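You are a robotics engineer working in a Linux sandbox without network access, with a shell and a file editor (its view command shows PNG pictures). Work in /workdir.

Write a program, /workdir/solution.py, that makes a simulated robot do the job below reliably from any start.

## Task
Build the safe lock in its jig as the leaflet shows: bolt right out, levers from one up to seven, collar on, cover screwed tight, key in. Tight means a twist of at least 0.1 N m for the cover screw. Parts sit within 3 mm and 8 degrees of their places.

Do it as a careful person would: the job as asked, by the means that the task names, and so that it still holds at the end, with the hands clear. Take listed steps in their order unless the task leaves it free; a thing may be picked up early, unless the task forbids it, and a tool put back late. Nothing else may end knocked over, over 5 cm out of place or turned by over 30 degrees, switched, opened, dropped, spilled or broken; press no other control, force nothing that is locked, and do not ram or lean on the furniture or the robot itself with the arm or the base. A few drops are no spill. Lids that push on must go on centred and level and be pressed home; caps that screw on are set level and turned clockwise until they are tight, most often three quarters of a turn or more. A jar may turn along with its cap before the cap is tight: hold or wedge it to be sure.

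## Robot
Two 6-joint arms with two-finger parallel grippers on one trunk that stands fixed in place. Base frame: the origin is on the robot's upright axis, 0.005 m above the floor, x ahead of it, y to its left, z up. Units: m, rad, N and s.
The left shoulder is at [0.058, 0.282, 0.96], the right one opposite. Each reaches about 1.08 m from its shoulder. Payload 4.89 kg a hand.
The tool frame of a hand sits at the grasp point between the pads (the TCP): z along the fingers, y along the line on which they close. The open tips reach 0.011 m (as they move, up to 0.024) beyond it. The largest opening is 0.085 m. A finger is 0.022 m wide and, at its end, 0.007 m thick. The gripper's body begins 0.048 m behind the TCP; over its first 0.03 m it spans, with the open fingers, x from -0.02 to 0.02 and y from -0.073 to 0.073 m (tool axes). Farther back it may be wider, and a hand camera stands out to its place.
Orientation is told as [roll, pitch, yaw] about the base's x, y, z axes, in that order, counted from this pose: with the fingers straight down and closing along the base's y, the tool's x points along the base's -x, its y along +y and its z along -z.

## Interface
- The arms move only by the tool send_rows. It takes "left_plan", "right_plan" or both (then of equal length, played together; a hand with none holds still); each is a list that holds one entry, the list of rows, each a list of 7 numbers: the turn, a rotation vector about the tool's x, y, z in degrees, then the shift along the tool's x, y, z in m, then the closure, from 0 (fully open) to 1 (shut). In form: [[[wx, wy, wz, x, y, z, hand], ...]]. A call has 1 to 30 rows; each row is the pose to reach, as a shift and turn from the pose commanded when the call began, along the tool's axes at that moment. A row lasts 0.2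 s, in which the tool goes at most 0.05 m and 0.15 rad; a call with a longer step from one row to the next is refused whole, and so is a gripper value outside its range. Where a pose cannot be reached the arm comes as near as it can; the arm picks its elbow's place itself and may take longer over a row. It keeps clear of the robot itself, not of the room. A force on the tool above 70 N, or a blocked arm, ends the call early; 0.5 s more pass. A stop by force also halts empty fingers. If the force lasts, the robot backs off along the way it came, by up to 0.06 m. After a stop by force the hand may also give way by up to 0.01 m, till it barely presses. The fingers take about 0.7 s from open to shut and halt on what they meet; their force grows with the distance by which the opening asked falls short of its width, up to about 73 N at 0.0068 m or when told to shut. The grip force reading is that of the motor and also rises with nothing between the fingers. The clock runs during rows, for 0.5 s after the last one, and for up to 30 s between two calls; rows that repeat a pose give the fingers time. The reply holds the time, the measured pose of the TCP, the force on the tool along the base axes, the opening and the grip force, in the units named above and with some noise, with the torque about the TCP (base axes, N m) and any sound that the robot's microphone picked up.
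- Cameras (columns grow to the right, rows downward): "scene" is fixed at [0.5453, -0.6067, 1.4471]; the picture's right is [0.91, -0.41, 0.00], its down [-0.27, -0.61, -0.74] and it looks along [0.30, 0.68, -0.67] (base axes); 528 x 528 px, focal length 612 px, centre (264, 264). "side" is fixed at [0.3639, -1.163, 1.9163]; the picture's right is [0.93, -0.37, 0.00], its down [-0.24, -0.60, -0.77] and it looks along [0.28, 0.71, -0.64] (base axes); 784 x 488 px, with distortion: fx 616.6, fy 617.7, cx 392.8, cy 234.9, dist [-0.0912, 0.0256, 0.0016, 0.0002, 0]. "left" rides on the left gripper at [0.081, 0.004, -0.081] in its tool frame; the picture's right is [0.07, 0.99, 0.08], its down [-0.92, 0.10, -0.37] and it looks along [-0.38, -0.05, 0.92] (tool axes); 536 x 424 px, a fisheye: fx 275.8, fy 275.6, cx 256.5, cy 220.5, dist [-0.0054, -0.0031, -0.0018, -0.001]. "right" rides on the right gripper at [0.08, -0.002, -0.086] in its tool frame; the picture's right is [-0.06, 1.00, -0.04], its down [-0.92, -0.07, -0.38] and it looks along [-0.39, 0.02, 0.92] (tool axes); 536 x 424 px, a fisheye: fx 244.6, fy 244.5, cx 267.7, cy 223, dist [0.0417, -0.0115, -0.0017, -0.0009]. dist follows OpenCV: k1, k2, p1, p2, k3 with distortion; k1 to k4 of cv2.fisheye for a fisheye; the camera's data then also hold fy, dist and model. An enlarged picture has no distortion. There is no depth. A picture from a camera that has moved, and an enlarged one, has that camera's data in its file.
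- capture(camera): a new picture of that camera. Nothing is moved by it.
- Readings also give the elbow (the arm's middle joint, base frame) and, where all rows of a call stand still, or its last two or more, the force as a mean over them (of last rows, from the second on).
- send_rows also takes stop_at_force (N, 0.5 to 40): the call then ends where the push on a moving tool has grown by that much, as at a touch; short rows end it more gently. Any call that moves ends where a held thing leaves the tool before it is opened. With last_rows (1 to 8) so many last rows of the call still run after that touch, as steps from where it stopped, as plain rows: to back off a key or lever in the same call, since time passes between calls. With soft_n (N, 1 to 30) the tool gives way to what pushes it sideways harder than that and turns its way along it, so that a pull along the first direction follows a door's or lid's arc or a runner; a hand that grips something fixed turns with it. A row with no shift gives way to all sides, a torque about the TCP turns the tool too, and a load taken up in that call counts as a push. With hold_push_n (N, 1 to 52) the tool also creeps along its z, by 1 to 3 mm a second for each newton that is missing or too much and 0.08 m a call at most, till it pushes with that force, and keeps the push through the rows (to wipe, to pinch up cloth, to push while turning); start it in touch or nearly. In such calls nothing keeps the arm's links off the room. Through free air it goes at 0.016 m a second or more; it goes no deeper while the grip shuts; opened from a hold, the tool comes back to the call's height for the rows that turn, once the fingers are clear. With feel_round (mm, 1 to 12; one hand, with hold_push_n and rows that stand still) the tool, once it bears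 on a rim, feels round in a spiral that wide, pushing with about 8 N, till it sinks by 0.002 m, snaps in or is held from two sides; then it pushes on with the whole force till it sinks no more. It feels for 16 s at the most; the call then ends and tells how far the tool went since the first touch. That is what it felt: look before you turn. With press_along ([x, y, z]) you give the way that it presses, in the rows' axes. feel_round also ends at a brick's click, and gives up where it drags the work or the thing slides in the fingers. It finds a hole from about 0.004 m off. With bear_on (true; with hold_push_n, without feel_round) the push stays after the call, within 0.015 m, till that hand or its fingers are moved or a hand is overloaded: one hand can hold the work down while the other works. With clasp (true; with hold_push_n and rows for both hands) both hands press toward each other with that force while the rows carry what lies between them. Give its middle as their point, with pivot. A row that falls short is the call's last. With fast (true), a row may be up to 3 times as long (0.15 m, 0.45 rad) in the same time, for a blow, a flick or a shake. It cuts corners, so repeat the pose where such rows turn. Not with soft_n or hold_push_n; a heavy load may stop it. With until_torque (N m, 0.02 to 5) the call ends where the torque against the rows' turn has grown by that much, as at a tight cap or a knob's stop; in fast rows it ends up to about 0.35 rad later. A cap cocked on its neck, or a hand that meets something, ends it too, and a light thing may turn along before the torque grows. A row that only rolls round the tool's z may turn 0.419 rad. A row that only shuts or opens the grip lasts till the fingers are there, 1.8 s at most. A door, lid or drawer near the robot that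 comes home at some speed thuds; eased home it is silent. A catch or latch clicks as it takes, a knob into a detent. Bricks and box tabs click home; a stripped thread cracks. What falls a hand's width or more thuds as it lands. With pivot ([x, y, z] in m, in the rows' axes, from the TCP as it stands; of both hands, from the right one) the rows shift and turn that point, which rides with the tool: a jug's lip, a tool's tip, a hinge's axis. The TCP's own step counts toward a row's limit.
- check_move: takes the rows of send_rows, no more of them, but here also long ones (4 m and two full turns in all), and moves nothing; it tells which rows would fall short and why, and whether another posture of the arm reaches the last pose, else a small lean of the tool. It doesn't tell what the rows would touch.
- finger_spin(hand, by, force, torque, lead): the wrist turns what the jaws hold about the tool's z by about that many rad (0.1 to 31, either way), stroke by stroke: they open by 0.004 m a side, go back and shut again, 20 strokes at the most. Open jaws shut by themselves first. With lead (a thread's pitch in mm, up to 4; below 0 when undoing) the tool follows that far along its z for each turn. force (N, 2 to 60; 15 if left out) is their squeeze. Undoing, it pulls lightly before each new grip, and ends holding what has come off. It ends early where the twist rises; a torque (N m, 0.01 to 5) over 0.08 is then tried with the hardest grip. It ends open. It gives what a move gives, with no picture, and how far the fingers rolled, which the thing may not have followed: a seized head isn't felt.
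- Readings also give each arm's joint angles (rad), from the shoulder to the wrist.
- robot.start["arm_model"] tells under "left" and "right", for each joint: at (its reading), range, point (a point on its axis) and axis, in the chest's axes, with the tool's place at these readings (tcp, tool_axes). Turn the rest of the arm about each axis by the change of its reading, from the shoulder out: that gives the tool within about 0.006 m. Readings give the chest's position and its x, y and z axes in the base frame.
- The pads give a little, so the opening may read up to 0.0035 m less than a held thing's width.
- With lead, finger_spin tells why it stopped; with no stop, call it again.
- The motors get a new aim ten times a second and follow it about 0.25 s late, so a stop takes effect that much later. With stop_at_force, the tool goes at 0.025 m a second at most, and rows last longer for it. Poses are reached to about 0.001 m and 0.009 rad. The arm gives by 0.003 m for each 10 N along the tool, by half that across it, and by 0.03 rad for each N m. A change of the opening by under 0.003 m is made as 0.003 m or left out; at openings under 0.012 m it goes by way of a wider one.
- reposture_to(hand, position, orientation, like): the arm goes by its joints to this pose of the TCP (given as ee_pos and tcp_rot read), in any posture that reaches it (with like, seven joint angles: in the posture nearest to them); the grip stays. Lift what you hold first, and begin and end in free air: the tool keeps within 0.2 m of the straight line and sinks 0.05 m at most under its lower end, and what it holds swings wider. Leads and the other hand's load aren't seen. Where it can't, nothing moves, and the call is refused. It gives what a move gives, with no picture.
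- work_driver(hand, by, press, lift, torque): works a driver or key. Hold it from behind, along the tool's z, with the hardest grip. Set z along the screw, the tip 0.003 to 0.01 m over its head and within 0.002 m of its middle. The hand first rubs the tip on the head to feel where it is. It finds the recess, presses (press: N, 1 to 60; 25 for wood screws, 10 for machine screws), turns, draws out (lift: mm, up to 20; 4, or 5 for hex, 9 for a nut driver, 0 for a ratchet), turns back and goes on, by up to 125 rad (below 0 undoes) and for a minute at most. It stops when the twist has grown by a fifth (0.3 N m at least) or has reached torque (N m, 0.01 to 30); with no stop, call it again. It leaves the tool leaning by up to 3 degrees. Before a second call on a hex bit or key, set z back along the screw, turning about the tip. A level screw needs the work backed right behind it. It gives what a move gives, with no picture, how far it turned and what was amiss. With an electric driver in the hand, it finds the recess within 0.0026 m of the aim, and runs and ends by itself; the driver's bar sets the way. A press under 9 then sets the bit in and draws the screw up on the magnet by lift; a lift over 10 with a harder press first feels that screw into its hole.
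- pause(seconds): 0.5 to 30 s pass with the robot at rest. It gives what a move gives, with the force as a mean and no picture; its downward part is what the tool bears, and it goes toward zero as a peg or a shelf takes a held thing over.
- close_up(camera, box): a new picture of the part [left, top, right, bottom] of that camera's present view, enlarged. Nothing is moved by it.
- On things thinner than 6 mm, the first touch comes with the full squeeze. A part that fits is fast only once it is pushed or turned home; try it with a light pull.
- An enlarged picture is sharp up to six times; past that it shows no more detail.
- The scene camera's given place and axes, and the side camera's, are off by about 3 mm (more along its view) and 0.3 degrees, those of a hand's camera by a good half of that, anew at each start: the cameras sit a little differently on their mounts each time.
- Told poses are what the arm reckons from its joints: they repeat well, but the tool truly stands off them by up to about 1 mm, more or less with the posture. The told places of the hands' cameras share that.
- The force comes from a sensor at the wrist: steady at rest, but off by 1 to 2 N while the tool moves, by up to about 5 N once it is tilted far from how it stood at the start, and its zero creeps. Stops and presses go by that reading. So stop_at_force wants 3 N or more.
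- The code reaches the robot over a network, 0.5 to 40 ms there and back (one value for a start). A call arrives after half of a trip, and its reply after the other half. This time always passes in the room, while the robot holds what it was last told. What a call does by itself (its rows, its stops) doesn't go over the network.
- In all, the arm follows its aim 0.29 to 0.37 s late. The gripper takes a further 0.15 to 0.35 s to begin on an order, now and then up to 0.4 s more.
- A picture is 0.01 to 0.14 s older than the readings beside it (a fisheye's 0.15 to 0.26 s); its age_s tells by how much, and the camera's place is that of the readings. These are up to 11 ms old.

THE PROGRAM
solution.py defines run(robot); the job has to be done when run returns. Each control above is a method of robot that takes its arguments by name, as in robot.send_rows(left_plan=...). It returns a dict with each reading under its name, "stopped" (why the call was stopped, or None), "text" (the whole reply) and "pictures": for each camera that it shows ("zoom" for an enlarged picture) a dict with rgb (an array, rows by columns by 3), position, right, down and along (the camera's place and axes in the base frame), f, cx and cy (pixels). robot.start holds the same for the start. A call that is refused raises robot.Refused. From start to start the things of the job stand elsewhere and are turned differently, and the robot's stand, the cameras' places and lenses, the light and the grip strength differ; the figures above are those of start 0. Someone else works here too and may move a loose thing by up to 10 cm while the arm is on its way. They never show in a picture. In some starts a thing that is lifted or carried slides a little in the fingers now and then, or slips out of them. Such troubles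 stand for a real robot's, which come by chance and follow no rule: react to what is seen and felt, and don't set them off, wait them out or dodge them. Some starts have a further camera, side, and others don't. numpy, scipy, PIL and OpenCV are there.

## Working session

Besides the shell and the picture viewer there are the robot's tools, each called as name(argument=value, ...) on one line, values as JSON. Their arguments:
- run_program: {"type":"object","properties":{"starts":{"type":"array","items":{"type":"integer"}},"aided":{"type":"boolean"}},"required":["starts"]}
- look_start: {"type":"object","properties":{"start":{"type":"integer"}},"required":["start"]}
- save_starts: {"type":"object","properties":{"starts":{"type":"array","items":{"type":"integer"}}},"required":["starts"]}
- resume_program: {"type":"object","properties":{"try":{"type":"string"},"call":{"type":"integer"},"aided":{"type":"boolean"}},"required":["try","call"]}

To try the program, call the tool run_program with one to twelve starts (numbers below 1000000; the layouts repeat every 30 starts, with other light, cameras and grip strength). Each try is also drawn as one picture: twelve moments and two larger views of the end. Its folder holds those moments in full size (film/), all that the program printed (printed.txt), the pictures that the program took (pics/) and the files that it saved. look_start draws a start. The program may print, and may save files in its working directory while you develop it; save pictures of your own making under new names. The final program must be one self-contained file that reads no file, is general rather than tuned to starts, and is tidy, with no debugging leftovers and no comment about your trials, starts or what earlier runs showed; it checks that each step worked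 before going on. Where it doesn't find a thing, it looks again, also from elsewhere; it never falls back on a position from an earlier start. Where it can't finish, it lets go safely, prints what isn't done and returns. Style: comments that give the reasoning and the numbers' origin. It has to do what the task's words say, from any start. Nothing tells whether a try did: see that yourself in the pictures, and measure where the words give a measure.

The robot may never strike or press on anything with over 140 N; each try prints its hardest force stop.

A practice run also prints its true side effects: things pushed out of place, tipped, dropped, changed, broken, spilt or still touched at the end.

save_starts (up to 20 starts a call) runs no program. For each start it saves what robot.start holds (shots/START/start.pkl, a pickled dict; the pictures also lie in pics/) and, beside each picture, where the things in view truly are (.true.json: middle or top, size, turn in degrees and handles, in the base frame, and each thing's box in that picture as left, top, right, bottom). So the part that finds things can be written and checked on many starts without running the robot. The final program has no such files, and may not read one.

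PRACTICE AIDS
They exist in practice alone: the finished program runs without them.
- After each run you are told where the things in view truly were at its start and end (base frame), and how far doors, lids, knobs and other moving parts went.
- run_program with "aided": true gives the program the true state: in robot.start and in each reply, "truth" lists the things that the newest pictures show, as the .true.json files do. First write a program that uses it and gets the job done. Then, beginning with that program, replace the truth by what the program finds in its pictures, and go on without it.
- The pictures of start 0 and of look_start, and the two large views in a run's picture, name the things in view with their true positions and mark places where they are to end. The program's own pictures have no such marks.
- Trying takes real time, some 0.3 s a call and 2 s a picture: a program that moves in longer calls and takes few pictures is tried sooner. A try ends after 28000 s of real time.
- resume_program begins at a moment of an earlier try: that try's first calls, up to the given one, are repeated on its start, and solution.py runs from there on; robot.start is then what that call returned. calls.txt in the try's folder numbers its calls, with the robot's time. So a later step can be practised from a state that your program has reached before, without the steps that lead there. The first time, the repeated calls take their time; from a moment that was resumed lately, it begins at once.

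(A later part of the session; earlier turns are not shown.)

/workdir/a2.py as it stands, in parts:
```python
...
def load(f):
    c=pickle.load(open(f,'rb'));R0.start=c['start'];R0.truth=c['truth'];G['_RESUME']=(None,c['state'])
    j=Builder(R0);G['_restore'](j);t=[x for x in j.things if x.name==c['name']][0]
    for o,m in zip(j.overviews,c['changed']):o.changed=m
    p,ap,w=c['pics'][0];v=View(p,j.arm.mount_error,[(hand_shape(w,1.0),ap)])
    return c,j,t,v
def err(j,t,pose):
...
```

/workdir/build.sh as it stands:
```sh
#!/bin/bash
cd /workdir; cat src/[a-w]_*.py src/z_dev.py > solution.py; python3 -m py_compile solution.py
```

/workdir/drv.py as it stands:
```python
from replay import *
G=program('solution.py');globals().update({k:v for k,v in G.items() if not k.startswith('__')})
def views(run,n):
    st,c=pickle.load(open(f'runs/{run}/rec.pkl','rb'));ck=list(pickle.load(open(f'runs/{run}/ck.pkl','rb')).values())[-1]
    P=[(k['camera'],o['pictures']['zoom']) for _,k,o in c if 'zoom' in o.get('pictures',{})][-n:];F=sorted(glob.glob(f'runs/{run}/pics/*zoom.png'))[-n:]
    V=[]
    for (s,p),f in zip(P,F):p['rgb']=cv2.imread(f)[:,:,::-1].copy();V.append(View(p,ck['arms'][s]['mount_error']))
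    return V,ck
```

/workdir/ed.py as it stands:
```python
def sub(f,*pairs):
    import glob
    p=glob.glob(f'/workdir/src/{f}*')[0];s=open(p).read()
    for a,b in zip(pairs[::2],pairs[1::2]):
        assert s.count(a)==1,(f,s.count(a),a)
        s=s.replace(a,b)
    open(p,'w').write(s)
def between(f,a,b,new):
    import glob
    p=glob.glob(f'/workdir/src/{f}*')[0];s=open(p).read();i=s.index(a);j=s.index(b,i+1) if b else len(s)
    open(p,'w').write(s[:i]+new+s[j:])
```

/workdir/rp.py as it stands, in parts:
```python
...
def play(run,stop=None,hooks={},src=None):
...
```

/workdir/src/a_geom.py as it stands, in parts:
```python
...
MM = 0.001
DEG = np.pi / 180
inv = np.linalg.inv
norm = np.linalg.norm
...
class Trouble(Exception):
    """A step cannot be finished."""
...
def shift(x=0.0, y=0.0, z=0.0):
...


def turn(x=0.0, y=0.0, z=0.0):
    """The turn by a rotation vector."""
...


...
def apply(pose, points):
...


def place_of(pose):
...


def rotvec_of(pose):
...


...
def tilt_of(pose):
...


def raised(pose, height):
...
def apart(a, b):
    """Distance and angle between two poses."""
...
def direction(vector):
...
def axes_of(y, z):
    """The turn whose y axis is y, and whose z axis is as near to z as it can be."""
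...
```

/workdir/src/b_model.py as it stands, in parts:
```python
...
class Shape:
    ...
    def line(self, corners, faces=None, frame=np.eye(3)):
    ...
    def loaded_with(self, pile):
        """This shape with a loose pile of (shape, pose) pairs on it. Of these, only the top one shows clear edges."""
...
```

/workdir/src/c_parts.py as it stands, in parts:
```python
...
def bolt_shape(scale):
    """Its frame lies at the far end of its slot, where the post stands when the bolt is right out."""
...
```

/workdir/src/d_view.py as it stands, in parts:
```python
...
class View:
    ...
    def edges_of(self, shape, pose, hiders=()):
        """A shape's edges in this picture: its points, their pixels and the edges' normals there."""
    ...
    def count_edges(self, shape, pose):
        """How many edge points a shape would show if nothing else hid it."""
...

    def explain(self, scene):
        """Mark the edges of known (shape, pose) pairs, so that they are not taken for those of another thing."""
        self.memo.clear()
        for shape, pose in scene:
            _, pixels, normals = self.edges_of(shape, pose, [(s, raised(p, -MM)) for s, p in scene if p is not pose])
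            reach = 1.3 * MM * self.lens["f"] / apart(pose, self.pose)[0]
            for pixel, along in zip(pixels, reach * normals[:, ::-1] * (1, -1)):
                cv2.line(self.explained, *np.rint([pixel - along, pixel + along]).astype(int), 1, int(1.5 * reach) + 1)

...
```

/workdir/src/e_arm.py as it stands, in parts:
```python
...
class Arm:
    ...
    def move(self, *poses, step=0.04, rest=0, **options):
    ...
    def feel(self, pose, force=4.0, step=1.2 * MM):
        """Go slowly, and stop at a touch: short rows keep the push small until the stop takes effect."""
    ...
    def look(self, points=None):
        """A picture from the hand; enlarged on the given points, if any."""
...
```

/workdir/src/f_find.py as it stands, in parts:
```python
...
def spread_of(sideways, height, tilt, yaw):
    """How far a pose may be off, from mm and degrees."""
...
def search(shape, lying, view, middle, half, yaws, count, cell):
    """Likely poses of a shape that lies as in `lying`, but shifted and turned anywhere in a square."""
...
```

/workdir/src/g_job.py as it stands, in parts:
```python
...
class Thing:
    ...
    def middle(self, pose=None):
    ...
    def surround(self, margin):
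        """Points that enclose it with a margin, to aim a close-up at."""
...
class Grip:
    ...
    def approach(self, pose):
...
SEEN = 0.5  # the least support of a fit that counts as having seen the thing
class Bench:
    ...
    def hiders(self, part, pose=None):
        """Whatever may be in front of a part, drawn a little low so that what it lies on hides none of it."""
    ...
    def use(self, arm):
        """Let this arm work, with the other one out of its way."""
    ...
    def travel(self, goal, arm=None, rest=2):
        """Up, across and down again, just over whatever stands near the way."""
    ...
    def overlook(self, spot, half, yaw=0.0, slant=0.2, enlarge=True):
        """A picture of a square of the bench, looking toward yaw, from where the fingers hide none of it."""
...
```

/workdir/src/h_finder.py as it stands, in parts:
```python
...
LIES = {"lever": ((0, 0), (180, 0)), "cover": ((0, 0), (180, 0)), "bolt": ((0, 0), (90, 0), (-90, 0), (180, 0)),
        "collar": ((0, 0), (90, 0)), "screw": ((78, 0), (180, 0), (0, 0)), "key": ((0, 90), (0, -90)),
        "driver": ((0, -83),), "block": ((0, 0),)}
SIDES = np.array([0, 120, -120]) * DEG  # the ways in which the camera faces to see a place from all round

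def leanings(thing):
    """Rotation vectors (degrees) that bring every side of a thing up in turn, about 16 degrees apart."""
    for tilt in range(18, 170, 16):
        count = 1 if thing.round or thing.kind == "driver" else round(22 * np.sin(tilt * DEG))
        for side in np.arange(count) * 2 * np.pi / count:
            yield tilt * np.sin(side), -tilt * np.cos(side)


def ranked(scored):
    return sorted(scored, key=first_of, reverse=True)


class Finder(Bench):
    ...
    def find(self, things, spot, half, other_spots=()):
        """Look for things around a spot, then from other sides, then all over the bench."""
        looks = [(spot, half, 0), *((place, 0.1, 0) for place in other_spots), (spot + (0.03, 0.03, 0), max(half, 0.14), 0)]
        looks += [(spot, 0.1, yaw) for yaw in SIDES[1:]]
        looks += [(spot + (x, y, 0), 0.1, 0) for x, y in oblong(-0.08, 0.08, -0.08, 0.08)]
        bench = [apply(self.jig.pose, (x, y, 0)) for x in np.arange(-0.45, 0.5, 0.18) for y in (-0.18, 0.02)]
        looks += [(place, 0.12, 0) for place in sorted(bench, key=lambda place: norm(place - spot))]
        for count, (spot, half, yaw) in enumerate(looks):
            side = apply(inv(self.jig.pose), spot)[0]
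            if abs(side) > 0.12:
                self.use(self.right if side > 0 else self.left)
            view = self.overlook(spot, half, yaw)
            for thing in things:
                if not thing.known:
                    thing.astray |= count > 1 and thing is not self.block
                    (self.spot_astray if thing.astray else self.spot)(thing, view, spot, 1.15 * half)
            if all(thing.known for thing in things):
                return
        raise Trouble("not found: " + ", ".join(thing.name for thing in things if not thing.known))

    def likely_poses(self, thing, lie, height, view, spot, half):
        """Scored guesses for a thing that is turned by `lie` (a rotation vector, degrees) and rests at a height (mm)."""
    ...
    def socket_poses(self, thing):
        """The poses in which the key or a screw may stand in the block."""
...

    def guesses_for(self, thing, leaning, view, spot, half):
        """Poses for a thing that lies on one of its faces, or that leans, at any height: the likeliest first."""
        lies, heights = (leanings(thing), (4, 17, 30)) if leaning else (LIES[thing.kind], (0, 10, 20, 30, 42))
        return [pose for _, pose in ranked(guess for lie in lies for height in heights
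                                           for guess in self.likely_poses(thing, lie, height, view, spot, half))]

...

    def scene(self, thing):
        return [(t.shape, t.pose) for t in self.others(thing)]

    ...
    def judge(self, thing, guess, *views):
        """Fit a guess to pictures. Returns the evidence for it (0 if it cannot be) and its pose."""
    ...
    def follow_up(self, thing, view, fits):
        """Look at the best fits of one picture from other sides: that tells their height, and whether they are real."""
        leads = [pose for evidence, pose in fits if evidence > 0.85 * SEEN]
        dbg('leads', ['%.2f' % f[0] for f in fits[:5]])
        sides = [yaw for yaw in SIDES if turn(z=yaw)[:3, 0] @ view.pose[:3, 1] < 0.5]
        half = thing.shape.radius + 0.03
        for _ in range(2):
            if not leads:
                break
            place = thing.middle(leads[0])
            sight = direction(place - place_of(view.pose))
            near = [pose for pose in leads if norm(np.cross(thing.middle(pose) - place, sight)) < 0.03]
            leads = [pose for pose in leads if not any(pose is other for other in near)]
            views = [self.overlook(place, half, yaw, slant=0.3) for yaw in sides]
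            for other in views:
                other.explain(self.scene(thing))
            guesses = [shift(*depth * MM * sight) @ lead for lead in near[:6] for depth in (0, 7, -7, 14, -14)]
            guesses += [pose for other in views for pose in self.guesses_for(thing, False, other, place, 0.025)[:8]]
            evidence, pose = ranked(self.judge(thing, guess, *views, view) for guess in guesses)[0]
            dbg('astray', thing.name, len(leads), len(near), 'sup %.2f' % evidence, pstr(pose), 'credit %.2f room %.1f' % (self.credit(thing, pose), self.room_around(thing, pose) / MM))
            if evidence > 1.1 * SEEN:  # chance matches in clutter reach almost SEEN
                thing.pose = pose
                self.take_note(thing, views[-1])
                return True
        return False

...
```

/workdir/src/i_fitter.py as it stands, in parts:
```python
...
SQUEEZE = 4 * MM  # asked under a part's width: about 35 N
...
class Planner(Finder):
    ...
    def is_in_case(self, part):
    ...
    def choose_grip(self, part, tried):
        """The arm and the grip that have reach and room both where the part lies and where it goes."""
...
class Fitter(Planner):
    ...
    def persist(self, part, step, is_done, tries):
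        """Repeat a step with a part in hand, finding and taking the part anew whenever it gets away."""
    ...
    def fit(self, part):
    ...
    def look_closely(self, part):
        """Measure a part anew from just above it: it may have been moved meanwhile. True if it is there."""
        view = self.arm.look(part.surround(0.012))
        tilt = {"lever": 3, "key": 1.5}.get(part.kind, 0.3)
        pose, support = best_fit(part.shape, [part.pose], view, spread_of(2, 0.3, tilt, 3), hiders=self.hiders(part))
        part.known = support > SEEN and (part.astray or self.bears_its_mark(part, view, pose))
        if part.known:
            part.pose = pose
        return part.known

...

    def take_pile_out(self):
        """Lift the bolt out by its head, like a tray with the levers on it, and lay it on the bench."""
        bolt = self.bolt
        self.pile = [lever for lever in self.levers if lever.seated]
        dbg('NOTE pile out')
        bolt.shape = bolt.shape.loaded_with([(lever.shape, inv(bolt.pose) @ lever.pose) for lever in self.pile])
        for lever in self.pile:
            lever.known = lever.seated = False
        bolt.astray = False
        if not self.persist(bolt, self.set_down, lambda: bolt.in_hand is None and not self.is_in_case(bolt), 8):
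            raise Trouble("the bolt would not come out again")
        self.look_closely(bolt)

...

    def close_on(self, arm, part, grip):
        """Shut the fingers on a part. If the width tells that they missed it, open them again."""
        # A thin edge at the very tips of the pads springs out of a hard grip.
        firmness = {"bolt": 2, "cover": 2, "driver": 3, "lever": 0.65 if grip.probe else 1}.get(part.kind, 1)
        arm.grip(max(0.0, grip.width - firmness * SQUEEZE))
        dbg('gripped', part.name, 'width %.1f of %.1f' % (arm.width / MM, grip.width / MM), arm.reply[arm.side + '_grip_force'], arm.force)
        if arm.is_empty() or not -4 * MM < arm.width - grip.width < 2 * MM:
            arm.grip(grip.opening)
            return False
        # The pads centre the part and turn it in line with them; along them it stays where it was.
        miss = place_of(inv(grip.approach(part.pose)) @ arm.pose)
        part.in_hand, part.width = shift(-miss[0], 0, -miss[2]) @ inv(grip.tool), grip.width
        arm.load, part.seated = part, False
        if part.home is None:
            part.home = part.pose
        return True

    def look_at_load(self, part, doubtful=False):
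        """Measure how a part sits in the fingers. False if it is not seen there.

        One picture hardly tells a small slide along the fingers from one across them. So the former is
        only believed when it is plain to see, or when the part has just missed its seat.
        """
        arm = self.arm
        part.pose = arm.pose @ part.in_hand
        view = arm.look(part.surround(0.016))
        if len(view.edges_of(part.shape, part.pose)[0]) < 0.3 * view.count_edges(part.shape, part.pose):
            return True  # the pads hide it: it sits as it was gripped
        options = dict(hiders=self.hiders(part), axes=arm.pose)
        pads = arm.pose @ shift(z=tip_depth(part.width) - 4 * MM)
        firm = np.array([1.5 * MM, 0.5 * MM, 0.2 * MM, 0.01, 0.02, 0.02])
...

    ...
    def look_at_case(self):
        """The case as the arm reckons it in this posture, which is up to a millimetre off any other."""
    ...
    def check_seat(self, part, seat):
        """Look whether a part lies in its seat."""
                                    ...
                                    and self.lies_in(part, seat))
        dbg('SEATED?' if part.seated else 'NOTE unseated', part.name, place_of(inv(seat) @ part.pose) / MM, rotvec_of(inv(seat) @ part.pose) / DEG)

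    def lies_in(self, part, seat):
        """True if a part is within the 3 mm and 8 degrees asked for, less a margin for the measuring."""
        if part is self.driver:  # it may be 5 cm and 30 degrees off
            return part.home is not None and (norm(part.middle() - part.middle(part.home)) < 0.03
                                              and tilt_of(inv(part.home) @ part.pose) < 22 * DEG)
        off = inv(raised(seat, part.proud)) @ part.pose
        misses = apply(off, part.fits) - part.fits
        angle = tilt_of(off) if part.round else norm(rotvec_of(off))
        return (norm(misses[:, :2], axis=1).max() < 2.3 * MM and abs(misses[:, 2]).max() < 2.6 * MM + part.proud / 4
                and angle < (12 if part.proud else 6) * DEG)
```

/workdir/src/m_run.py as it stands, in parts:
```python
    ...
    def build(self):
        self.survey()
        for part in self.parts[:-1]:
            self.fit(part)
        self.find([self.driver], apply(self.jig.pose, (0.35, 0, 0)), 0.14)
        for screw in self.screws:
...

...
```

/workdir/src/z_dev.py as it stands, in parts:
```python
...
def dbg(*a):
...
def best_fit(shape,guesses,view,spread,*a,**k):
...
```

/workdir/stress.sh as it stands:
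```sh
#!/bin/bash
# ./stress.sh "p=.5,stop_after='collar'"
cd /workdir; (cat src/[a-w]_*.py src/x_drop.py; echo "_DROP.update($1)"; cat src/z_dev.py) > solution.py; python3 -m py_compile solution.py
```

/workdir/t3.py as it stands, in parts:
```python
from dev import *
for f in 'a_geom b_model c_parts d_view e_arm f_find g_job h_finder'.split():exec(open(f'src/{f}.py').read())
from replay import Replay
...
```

View /workdir/v/f.png

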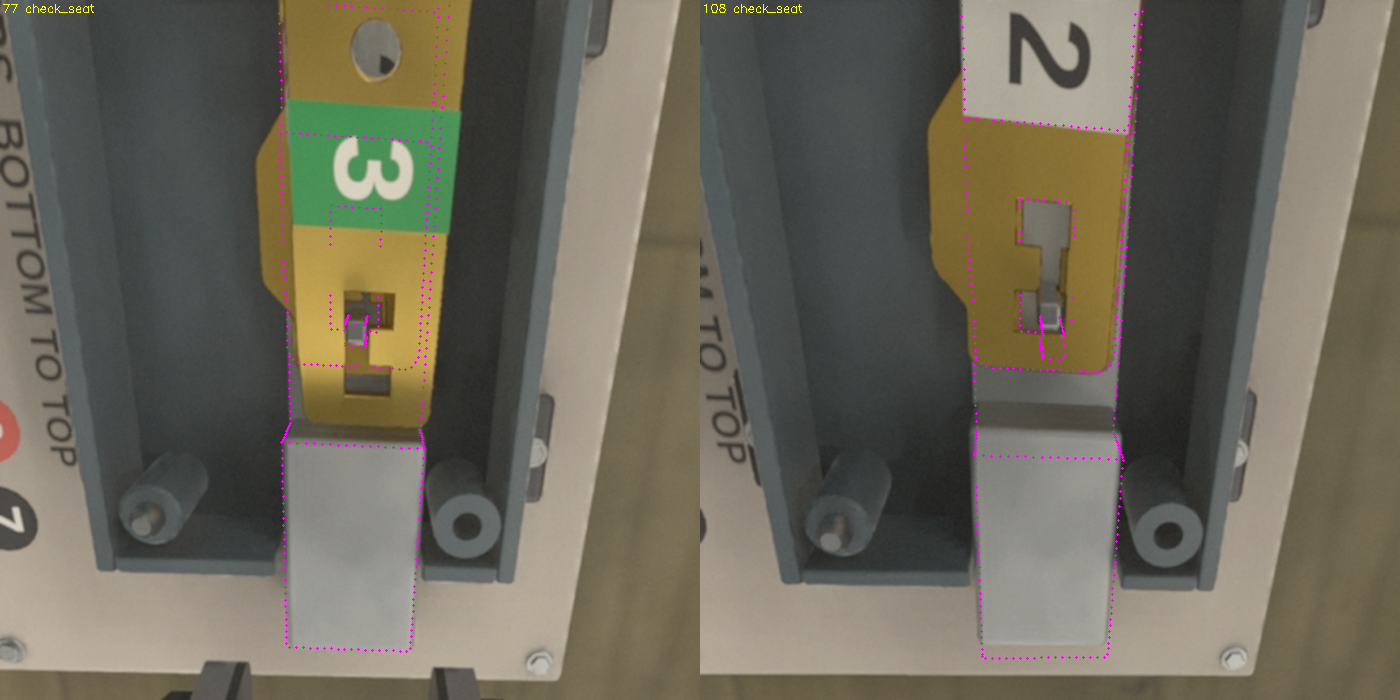

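```bash
cd /workdir && cat > /tmp/e1.py <<'EOF'
import sys; sys.path.insert(0,'/workdir')
from ed import *
sub('d_view','''    def explain(self, scene):''','''    def misses(self, shape, pose):
        """True if most of a shape is behind the fingers or outside the picture."""
        return len(self.edges_of(shape, pose)[0]) < 0.3 * self.count_edges(shape, pose)

    def explain(self, scene):''')
sub('i_fitter','''        if len(view.edges_of(part.shape, part.pose)[0]) < 0.3 * view.count_edges(part.shape, part.pose):
            return True  # the pads hide it: it sits as it was gripped''','''        if view.misses(part.shape, part.pose):
            return True  # it sits as it was gripped''',
'''        view = self.arm.look(part.surround(0.012))
        tilt = {"lever"''','''        view = self.arm.look(part.surround(0.012))
        if part.astray and view.misses(part.shape, part.pose):
            return True  # it has just been seen from three sides
        tilt = {"lever"''')
between('i_fitter','    def take_pile_out(self):','    def close_on(','''    def take_out(self, part):
        """Lay a part on the bench, unless it turns out to be in its seat."""
        def is_done():
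            return part.in_hand is None and (part.seated or not self.is_in_case(part))

        if not self.persist(part, self.set_down, is_done, 12):
            raise Trouble(f"the {part.name} would not come out again")

    def take_pile_out(self):
        """Lift the bolt out by its head, like a tray with the levers on it."""
        bolt = self.bolt
        self.pile = [lever for lever in self.levers if lever.seated]
        dbg('NOTE pile out')
        bolt.shape = bolt.shape.loaded_with([(lever.shape, inv(bolt.pose) @ lever.pose) for lever in self.pile])
        for lever in self.pile:
            lever.known = lever.seated = False
        bolt.astray = bolt.seated = False
        self.take_out(bolt)
        self.look_closely(bolt)

    def put_pile_back(self):
        """Levers that catch on the post are taken off. Once the top one is in its place, so are those under it."""
        bolt = self.bolt
        if not self.persist(bolt, self.put_in, lambda: bolt.in_hand is None and self.is_in_case(bolt), 8):
            raise Trouble("the bolt would not go in again")
        pile, self.pile, bolt.shape = self.pile, None, bolt_shape(self.scale)
        for part in (bolt, *pile):
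            part.pose, part.known, part.seated = self.jig.pose @ part.seat, True, True
        for lever in reversed(pile):
            self.overlook(lever.middle(), 0.07)
            if self.check_seat(lever, self.look_at_case() @ lever.seat):
                break
            self.take_out(lever)
        for lever in pile:
            self.fit(lever)

''')
sub('i_fitter','''rotvec_of(inv(seat) @ part.pose) / DEG)

''','''rotvec_of(inv(seat) @ part.pose) / DEG)
        return part.seated

    def shoot_bolt(self):
        """Look whether the bolt is still right out. If it is not, draw it out by its head."""
        bolt = self.bolt
        for _ in range(4):
            view = self.overlook(apply(bolt.pose, bolt.fits[1]), 0.06)
            seat = self.look_at_case() @ bolt.seat
            guesses = [seat @ shift(-depth * MM) for depth in range(0, 15, 2)]
            bolt.pose, support = best_fit(bolt.shape, guesses, view, spread_of(1, 0.3, 0.3, 1), hiders=self.hiders(bolt))
            lack = -(inv(seat) @ bolt.pose)[0, 3]
            dbg('bolt lacks %.1f' % (lack / MM))
            bolt.seated = support > SEEN and lack < 1.8 * MM
            if bolt.seated:
                return
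            if support > SEEN:
                dbg('NOTE shoot bolt')
                arm, grip = self.choose_grip(bolt, [])
                self.use(arm)
                tool = raised(grip.approach(bolt.pose), 5 * MM)
                arm.opening = grip.opening
                self.travel(raised(tool, 0.03))
                if not arm.feel(tool, step=2.5 * MM):
                    arm.grip(grip.width - SQUEEZE)
                    arm.feel(shift(*(lack + 0.5 * MM) * seat[:3, 0]) @ tool, force=12.0)
                    arm.grip(grip.opening)
                arm.move(raised(arm.aim, 0.03), step=0.01)
        raise Trouble("the bolt would not come right out")

''')
sub('k_screws','''        for part in self.parts[:-1]:
            self.fit(part)
''','XX') if 0 else None
EOF
python3 /tmp/e1.py; grep -n "parts\[:-1\]" src/*.py; cat v/a1_a.txt v/a1_b.txt
```

```text
src/m_run.py:6:        for part in self.parts[:-1]:
```

```bash
cd /workdir && cat > /tmp/e2.py <<'EOF'
import sys; sys.path.insert(0,'/workdir')
from ed import *
sub('i_fitter','''        self.pile = [lever for lever in self.levers if lever.seated]
        dbg('NOTE pile out')
        bolt.shape = bolt.shape.loaded_with([(lever.shape, inv(bolt.pose) @ lever.pose) for lever in self.pile])
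        for lever in self.pile:
            lever.known = lever.seated = False
''','''        dbg('NOTE pile out')
        if self.pile is None:
            self.pile = [lever for lever in self.levers if lever.seated]
            bolt.shape = bolt.shape.loaded_with([(lever.shape, inv(bolt.pose) @ lever.pose) for lever in self.pile])
        for lever in self.pile:
            lever.known = lever.seated = False
''','''        bolt = self.bolt
        for _ in range(4):''','''        bolt = self.bolt
        bolt.astray = False
        for _ in range(4):''','tool = raised(grip.approach(bolt.pose), 5 * MM)','tool = grip.approach(bolt.pose)')
sub('m_run','''        for part in self.parts[:-1]:
            self.fit(part)
''','''        for part in (self.bolt, *self.levers, self.collar):
            self.fit(part)
        self.shoot_bolt()
        for part in (self.cover, *self.screws):
            self.fit(part)
''')
EOF
python3 /tmp/e2.py; ./build.sh; sleep 400; cat v/a1_a.txt v/a1_b.txt; ls cases
```

```text
134 lever 2
214 lever 5
217 lever 5
220 lever 5
223 lever 5
227 lever 5
249 lever 5
252 lever 5
255 lever 5
258 lever 5
262 lever 5
End('enough')
126 lever 3
171 lever 4
RuntimeError('practice stop')
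164 lever 6
195 lever 7
End('enough')
223 lever 7
RuntimeError('practice stop')
166 lever 3
197 lever 3
238 lever 3
267 lever 3
End('enough')
91 lever 1
118 lever 1
End('enough')
111 lever 2
157 lever 3
160 lever 3
163 lever 3
173 lever 3
End('enough')
186 lever 4
End('enough')
032_start32_166.pkl
032_start32_197.pkl
032_start32_238.pkl
032_start32_267.pkl
032_start35_118.pkl
032_start35_91.pkl
032_start38_111.pkl
032_start38_157.pkl
032_start38_160.pkl
032_start38_163.pkl
032_start38_173.pkl
033_start1_186.pkl
033_start33_134.pkl
033_start33_214.pkl
033_start33_217.pkl
033_start33_220.pkl
033_start33_223.pkl
033_start33_227.pkl
033_start33_249.pkl
033_start33_252.pkl
033_start33_255.pkl
033_start33_258.pkl
033_start33_262.pkl
033_start35_126.pkl
033_start35_171.pkl
033_start44_164.pkl
033_start44_195.pkl
033_start46_223.pkl
ov_032_start31.pkl
ov_032_start33.pkl
ov_032_start38.pkl
ov_032_start44.pkl
```

```bash
cd /workdir && (timeout 560 python3 a2.py '032_*' > v/b1.txt 2>&1 &); timeout 560 python3 a2.py '033_*' > v/b2.txt 2>&1; cat v/b1.txt v/b2.txt | cut -c1-130
```

```text
Traceback (most recent call last):
  File "/workdir/a2.py", line 20, in <module>
    c,j,t,v=load(f);t0=time.time();print(f[6:-4],t.name)
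            ~~~~^^^
  File "/workdir/a2.py", line 9, in load
    j=Builder(R0);G['_restore'](j);t=[x for x in j.things if x.name==c['name']][0]
                  ~~~~~~~~~~~~~^^^
  File "solution.py", line 2173, in _restore
    j.laid_out=[(t.shape,s['laid'][t.name]) for t in j.parts]
                         ~^^^^^^^^
KeyError: 'laid'
033_start1_186 lever 4
   2s true: 4 0.88 [ 0.1 -0.8  1.1] t14/16  false: 0.29 [ 21.7 -29.1  21.4] t5/16
033_start33_134 lever 2
   2s true: 3 0.84 [ 0.7 -0.3  0.2] t17/18  false: 0.30 [19.4 64.1 14.2] t176/18
033_start33_214 lever 5
   2s true: 0 None  false: 0.22 [-48.7   2.4 -18.1] t165/43
   24s true: 0 None  false: 0.00 [-3.4 98.9 -6.8] t121/43
033_start33_217 lever 5
   3s true: 0 None  false: 0.00 [-12.3 -13.8 -10. ] t2/43
   28s true: 0 None  false: 0.00 [-102.3   10.6   28.1] t83/43
033_start33_220 lever 5
   4s true: 0 None  false: 0.00 [-12.2 -14.2  -9.7] t3/43
   45s true: 0 None  false: 0.00 [-31.8  29.2  17.8] t96/43
033_start33_223 lever 5
   2s true: 1 0.00 [-0.4  2.  -5.6] t33/43  false: 0.00 [-12.3 -13.4  -9.6] t5/43
   27s true: 0 None  false: 0.00 [ 14.9 -16.   11.7] t96/43
033_start33_227 lever 5
   3s true: 1 0.70 [0.  0.3 2.5] t42/43  false: 0.38 [ -2.5  -4.1 -16.6] t18/43
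033_start33_249 lever 5
   2s true: 0 None  false: 0.26 [-47.8 -17.7 -13.4] t175/43
   25s true: 0 None  false: 0.00 [ 5.8 98.  -5.7] t123/43
033_start33_252 lever 5
   3s true: 0 None  false: 0.25 [-48.3 -30.  -13.2] t170/43
   29s true: 0 None  false: 0.00 [-98.8  -9.4  -8.6] t96/43
033_start33_255 lever 5
   4s true: 0 None  false: 0.00 [-12.2 -14.1  -9.7] t5/43
   45s true: 0 None  false: 0.00 [-29.8  30.    3.3] t98/43
033_start33_258 lever 5
   3s true: 2 0.00 [-0.6  1.7 -4.3] t30/43  false: 0.00 [-12.4 -13.3  -9.7] t4/43
   29s true: 0 None  false: 0.00 [ 99.9 -10.5  -4.8] t61/43
033_start33_262 lever 5
   3s true: 1 0.42 [-0.8 -2.5 -5.7] t28/43  false: 0.00 [-12.3 -12.4  -6.2] t3/43
   29s true: 0 None  false: 0.00 [13.4  4.3  6.1] t83/43
033_start35_126 lever 3
   2s true: 3 0.84 [-0.2  0.1 -0.6] t26/27  false: 0.31 [ 7.7 33.   3.1] t176/27
033_start35_171 lever 4
   2s true: 2 0.79 [ 0.8  0.4 -0.6] t17/17  false: 0.36 [ 4.3 12.3  0.4] t5/17
033_start44_164 lever 6
   3s true: 2 0.96 [-0.2 -0.2  1.8] t2/0  false: 0.00 [-68.8  -8.1   6.4] t170/0
033_start44_195 lever 7
   3s true: 2 0.56 [-0.2 -0.2  0.6] t28/42  false: 0.45 [-1.5  0.1  0.5] t10/42
033_start46_223 lever 7
   2s true: 3 0.85 [0.2 0.  0.7] t14/14  false: 0.46 [134.6 -29.2 -21.4] t170/14
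```

```bash
cd /workdir && python3 - <<'EOF'
import pickle,glob
for f in glob.glob('cases/032_*.pkl'):
    c=pickle.load(open(f,'rb'));s=c['state']
    s['laid']={k:(v['home'] if v['home'] is not None else v['pose']) for k,v in s['things'].items()}
    s['ov']=[];c['changed']=[]
    pickle.dump(c,open(f,'wb'))
EOF
cat > a4.py <<'EOF'
"""rank of near-true guesses in variants of the leaning search"""
from a2 import *
import copy
def lies(step):
    for tilt in np.arange(step,180,step):
        n=max(1,round(360/step*np.sin(tilt*DEG)))
        for side in np.arange(n)*2*np.pi/n:yield tilt,(tilt*np.sin(side),-tilt*np.cos(side))
def run1(f,step,aligned,cell,ystep,half,heights):
    c,j,t,v=load(f);v.explain(j.scene(t));t0=time.time()
    spot=np.r_[c['spot'][:2],j.top+.02]
    fr=shift(*spot)@(axes_of(np.cross(place_of(v.pose)-spot,(1,0,0)),place_of(v.pose)-spot) if aligned else np.eye(4))
    w=copy.copy(v);w.pose=inv(fr)@v.pose;w.memo={}
    R=[]
    for tilt,lie in lies(step):
        ly=turn(*np.multiply(lie,DEG))
        for h in heights:
            l=raised(ly,h*MM-t.middle(ly)[2])
            R+=[(s,tilt,fr@p) for s,p in search(t.shape,l,w,(0,0),half,np.arange(0,360,ystep)*DEG,1,cell*MM)]
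    R.sort(key=lambda r:-r[0]);T=time.time()-t0
    out=[]
    for k,(s,tilt,p) in enumerate(R):
        e,tt=err(j,t,p);sight=direction(place_of(v.pose)-t.middle(p))
        if norm(np.cross(e,sight))<4 and abs(tilt_of(p)/DEG-tt)<15:
            ev,q=j.judge(t,p,v);out.append('#%d/%d s%.2f r%d e%.2f t%.0f'%(k,sum(r[1]==tilt for r in R[:k]),s,tilt,ev,tilt_of(q)/DEG))
            if len(out)>2:break
    print(f[6:-4],'t%d %.0fs'%(tt,T),'top %.2f r%d'%R[0][:2],out,flush=True)
if __name__=='__main__':
    for a in sys.argv[2:]:
        for f in sorted(glob.glob('cases/%s.pkl'%a)):run1(f,*eval(sys.argv[1]))
EOF
(python3 a4.py "16,0,1.28,4.8,.05,(-10,3,16)" '033_start33_2[126]*' 033_start44_195 033_start35_126 > v/b1.txt 2>&1 &); python3 a4.py "12,1,1.28,4.8,.05,(-10,6,22)" '033_start33_2[126]*' 033_start44_195 033_start35_126 > v/b2.txt 2>&1; cat v/b1.txt v/b2.txt
```

```text
033_start33_214 t43 12s top 0.76 r112 ['#202/0 s0.44 r48 e0.80 t43', '#224/2 s0.40 r48 e0.00 t55', '#236/4 s0.38 r48 e0.49 t47']
033_start33_217 t43 12s top 0.78 r80 ['#188/0 s0.46 r48 e0.72 t43', '#212/1 s0.43 r48 e0.00 t40', '#219/2 s0.41 r48 e0.00 t35']
033_start33_220 t43 12s top 0.89 r112 ['#292/1 s0.34 r32 e0.00 t37']
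033_start33_223 t43 12s top 0.96 r96 ['#182/0 s0.43 r32 e0.80 t42', '#185/1 s0.42 r32 e0.71 t39', '#186/0 s0.42 r48 e0.80 t42']
033_start33_227 t43 12s top 0.94 r96 ['#153/0 s0.43 r48 e0.72 t43', '#162/0 s0.40 r32 e0.72 t43', '#165/1 s0.40 r32 e0.72 t43']
033_start33_262 t43 12s top 0.94 r96 ['#151/0 s0.43 r32 e0.75 t43', '#156/1 s0.42 r32 e0.75 t43', '#165/0 s0.40 r48 e0.75 t43']
033_start44_195 t42 12s top 0.87 r96 ['#156/0 s0.49 r32 e0.80 t41', '#166/0 s0.46 r48 e0.80 t43', '#177/1 s0.44 r32 e0.51 t24']
033_start35_126 t27 12s top 0.92 r80 ['#111/0 s0.59 r16 e0.84 t26', '#138/0 s0.56 r32 e0.84 t26', '#148/1 s0.55 r32 e0.00 t41']
033_start33_214 t43 21s top 0.89 r108 ['#290/54 s0.51 r72 e0.00 t53', '#294/57 s0.51 r72 e0.00 t58', '#300/59 s0.50 r72 e0.00 t51']
033_start33_217 t43 21s top 0.91 r96 ['#298/59 s0.54 r72 e0.00 t46', '#331/77 s0.51 r72 e0.72 t43', '#357/1 s0.40 r60 e0.00 t38']
033_start33_220 t43 21s top 0.97 r84 []
033_start33_223 t43 21s top 0.92 r84 ['#342/0 s0.44 r48 e0.80 t42', '#357/1 s0.42 r48 e0.80 t42', '#359/0 s0.42 r36 e0.00 t33']
033_start33_227 t43 21s top 0.95 r96 ['#293/0 s0.46 r48 e0.72 t43', '#339/1 s0.41 r48 e0.72 t43', '#344/0 s0.41 r36 e0.72 t43']
033_start33_262 t43 21s top 0.95 r96 ['#324/0 s0.44 r48 e0.75 t43', '#339/0 s0.42 r36 e0.75 t43', '#349/1 s0.41 r36 e0.75 t43']
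033_start44_195 t42 21s top 0.88 r84 ['#308/0 s0.53 r24 e0.80 t41', '#353/1 s0.47 r36 e0.80 t43', '#371/0 s0.45 r48 e0.50 t24']
033_start35_126 t27 20s top 0.90 r96 ['#202/0 s0.55 r12 e0.84 t26', '#211/1 s0.53 r12 e0.37 t32', '#212/2 s0.53 r12 e0.84 t26']
```

```bash
cd /workdir && cat > /tmp/e3.py <<'EOF'
import sys; sys.path.insert(0,'/workdir')
from ed import *
between('h_finder','def leanings(thing):','def ranked(','''def leanings(thing, tilt):
    """Rotation vectors (degrees) that tilt a thing toward every side, about 16 degrees apart."""
    count = 1 if thing.round or thing.kind == "driver" else round(22 * np.sin(tilt * DEG))
    return [(tilt * np.sin(side), -tilt * np.cos(side)) for side in np.arange(count) * 2 * np.pi / count]


''')
between('h_finder','    def guesses_for(','    def scene(','''    def guesses_for(self, thing, leaning, count, view, spot, half):
        """The likeliest poses of a thing that lies on one of its faces, or that leans, at any height.

        Each tilt gets its share of them, because a flat thing seen edge on fits any straight line.
        """
        groups, heights = [[lie] for lie in LIES[thing.kind]], (0, 10, 20, 30, 42)
        if leaning:
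            groups, heights = [leanings(thing, tilt) for tilt in range(18, 170, 16)], (4, 17, 30)
        found = [[guess for lie in lies for height in heights
                  for guess in self.likely_poses(thing, lie, height, view, spot, half)] for lies in groups]
        return [pose for guesses in found for _, pose in ranked(guesses)[:count // len(found)]]

    def spot_astray(self, thing, view, spot, half):
        """Look for a thing that may lie anyhow: first on one of its faces, then leaning in any way."""
        view.explain(self.scene(thing))
        guesses = [*self.socket_poses(thing), raised(self.jig.pose @ thing.seat, thing.proud)]
        if thing.pose is not None:
            guesses.append(thing.pose)
        for leaning in (False, True):
            guesses += self.guesses_for(thing, leaning, 50, view, spot, half)
            if self.follow_up(thing, view, ranked(self.judge(thing, guess, view) for guess in guesses)):
                return
            guesses = []

''')
sub('h_finder','self.guesses_for(thing, False, other, place, 0.025)[:8]]','self.guesses_for(thing, False, 8, other, place, 0.025)]',
'''        looks = [(spot, half, 0), *((place, 0.1, 0) for place in other_spots), (spot + (0.03, 0.03, 0), max(half, 0.14), 0)]
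        looks += [(spot, 0.1, yaw) for yaw in SIDES[1:]]
''','''        looks = [(spot, half, 0), *((place, 0.1, 0) for place in other_spots), (spot + (0.03, 0.03, 0), max(half, 0.14), 0)]
        looks += [(place, 0.1, yaw) for place in (spot, *other_spots) for yaw in SIDES[1:]]
''')
EOF
python3 /tmp/e3.py; ./build.sh; sed -i 's/    p,ap,w=c/    t.pose=raised(t.pose,.3)\n    p,ap,w=c/' a2.py; (timeout 560 python3 a2.py '032_*' '033_start33_2[56]*' > v/b1.txt 2>&1 &); timeout 560 python3 a2.py '033_start33_2[12]*' '033_start[14]*' '033_start35*' > v/b2.txt 2>&1; sleep 60; cat v/b1.txt v/b2.txt | cut -c1-130
```

```text
033_start1_186 lever 4
   3s true: 4 0.88 [ 0.1 -0.8  1.1] t14/16  false: 0.29 [ 21.7 -29.1  21.4] t5/16
033_start33_214 lever 5
   2s true: 0 None  false: 0.22 [-48.7   2.4 -18.1] t165/43
   25s true: 2 0.00 [-2.9 -1.6  5.8] t40/43  false: 0.06 [-47.9   4.7 -27.1] t160/43
033_start33_217 lever 5
   3s true: 0 None  false: 0.00 [-12.3 -13.8 -10. ] t2/43
   27s true: 0 None  false: 0.14 [-88.3 -36.9 -20.3] t37/43
033_start33_220 lever 5
   4s true: 0 None  false: 0.00 [-12.2 -14.2  -9.7] t3/43
   43s true: 2 0.89 [ 0.4 -0.5  1. ] t42/43  false: 0.67 [-5.7 -1.9 19. ] t44/43
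033_start33_223 lever 5
   3s true: 1 0.00 [-0.4  2.  -5.6] t33/43  false: 0.00 [-12.3 -13.4  -9.6] t5/43
   29s true: 5 0.80 [0.5 0.3 1.1] t42/43  false: 0.28 [  0.3   7.3 -20.6] t33/43
033_start33_227 lever 5
   3s true: 1 0.70 [0.  0.3 2.5] t42/43  false: 0.38 [ -2.5  -4.1 -16.6] t18/43
033_start35_126 lever 3
   2s true: 3 0.84 [-0.2  0.1 -0.6] t26/27  false: 0.31 [ 7.7 33.   3.1] t176/27
033_start35_171 lever 4
   2s true: 2 0.79 [ 0.8  0.4 -0.6] t17/17  false: 0.36 [ 4.3 12.3  0.4] t5/17
033_start44_164 lever 6
   3s true: 2 0.96 [-0.2 -0.2  1.8] t2/0  false: 0.00 [  2.9  -1.6 321. ] t2/0
033_start44_195 lever 7
   3s true: 2 0.56 [-0.2 -0.2  0.6] t28/42  false: 0.45 [-1.5  0.1  0.5] t10/42
033_start46_223 lever 7
   3s true: 3 0.85 [0.2 0.  0.7] t14/14  false: 0.46 [134.6 -29.2 -21.4] t170/14
```

```bash
cd /workdir && sleep 100; cat v/b1.txt | cut -c1-130
```

```text
032_start32_166 lever 3
   3s true: 0 None  false: 0.45 [-1.  -6.3 -9.6] t165/36
   25s true: 11 0.80 [ 0.2 -1.3  1.1] t36/36  false: 0.00 [-1.  -4.4 -5.3] t16/36
032_start32_197 lever 3
   2s true: 2 0.87 [-0.6 -0.9  2.4] t20/21  false: 0.45 [ 1.9 19.4  2.9] t18/21
032_start32_238 lever 3
   3s true: 2 0.83 [-0.5 -1.1  2.3] t20/20  false: 0.40 [-0.5 10.7  8.8] t177/20
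032_start32_267 lever 3
   2s true: 3 0.81 [-0.8 -1.   2.1] t18/19  false: 0.48 [-3.6 -5.5  9.6] t5/19
032_start35_118 lever 1
   2s true: 3 0.77 [ 0.5  1.1 -0.3] t23/23  false: 0.00 [ 18.1 -21.2 -14.4] t3/23
032_start35_91 lever 1
   3s true: 3 0.82 [ 0.6  0.7 -0. ] t21/21  false: 0.00 [ 22.3 -14.8 -14.9] t7/21
032_start38_111 lever 2
   3s true: 3 0.68 [ 0.4 -0.3  0.4] t16/17  false: 0.31 [-18.   27.6  16.1] t173/17
032_start38_157 lever 3
   3s true: 3 0.96 [-0.9 -0.6  2.5] t1/0  false: 0.40 [-57.1  11.   -8.3] t171/0
032_start38_160 lever 3
   3s true: 3 0.94 [-0.9 -0.   2.2] t1/0  false: 0.42 [100.1 -55.8  -3.4] t162/0
032_start38_163 lever 3
   3s true: 1 0.00 [-0.5 -0.3  0.1] t0/0  false: 0.57 [-123.6 -154.7   -6.3] t179/0
   27s true: 0 None  false: 0.36 [-184.2 -225.3   11.1] t156/0
032_start38_173 lever 3
   3s true: 1 0.00 [-0.5 -0.3  0.1] t0/0  false: 0.51 [-213.5 -245.7   16.7] t161/0
   27s true: 0 None  false: 0.50 [-126.6 -284.8   -5.7] t163/0
033_start33_252 lever 5
   3s true: 0 None  false: 0.25 [-48.3 -30.  -13.2] t170/43
   29s true: 1 0.00 [-2.3 -1.5  3.6] t40/43  false: 0.00 [-89.4 -17.9 -10.9] t13/43
033_start33_255 lever 5
   4s true: 0 None  false: 0.00 [-12.2 -14.1  -9.7] t5/43
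   45s true: 2 0.00 [-3.1 -1.2  8.4] t41/43  false: 0.00 [216.6  55.7 -12.3] t21/43
033_start33_258 lever 5
   3s true: 2 0.00 [-0.6  1.7 -4.3] t30/43  false: 0.00 [-12.4 -13.3  -9.7] t4/43
   28s true: 6 0.79 [0.4 0.3 1.4] t42/43  false: 0.00 [ -1.3   9.9 -25.8] t18/43
033_start33_262 lever 5
   3s true: 1 0.42 [-0.8 -2.5 -5.7] t28/43  false: 0.00 [-12.3 -12.4  -6.2] t3/43
   29s true: 13 0.76 [-0.4  0.6  2.8] t43/43  false: 0.43 [ 1.8 -9.5 -8. ] t132/43
```

```bash
cd /workdir && ./stress.sh "p=0,kinds={'bolt':.3,'collar':.7,'cover':.3,'screw':.4,'key':.6,'driver':.4},over_case=.4,stop_after='none',budget=4200" && timeout 500 python3 -c "
from rp import *
G=play('033_start9',src='/workdir/solution.py');print('\n'.join(G['_LOG'][-4:])[-600:])"
```

```text
End('replay diverges at call 194: send_rows')
ot.send_rows(**{self.side + "_plan": [rows]}, **options))
              ~~~~~~~~~~~~~~~~~~~~^^^^^^^^^^^^^^^^^^^^^^^^^^^^^^^^^^^^^^^^^^^^
  File "/workdir/solution.py", line 2162, in f
    try:o=getattr(s.r,name)(**kw)
          ~~~~~~~~~~~~~~~~~^^^^^^
  File "/workdir/replay.py", line 14, in f
    if s.i>=len(s.calls) or s.calls[s.i][0]!=name:raise End('replay diverges at call %d: %s'%(s.i+1,name))
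                                                  ^^^^^^^^^^^^^^^^^^^^^^^^^^^^^^^^^^^^^^^^^^^^^^^^^^^^^^^^
replay.End: replay diverges at call 194: send_rows

[193 336s] END scale 0.9923816963241958
```

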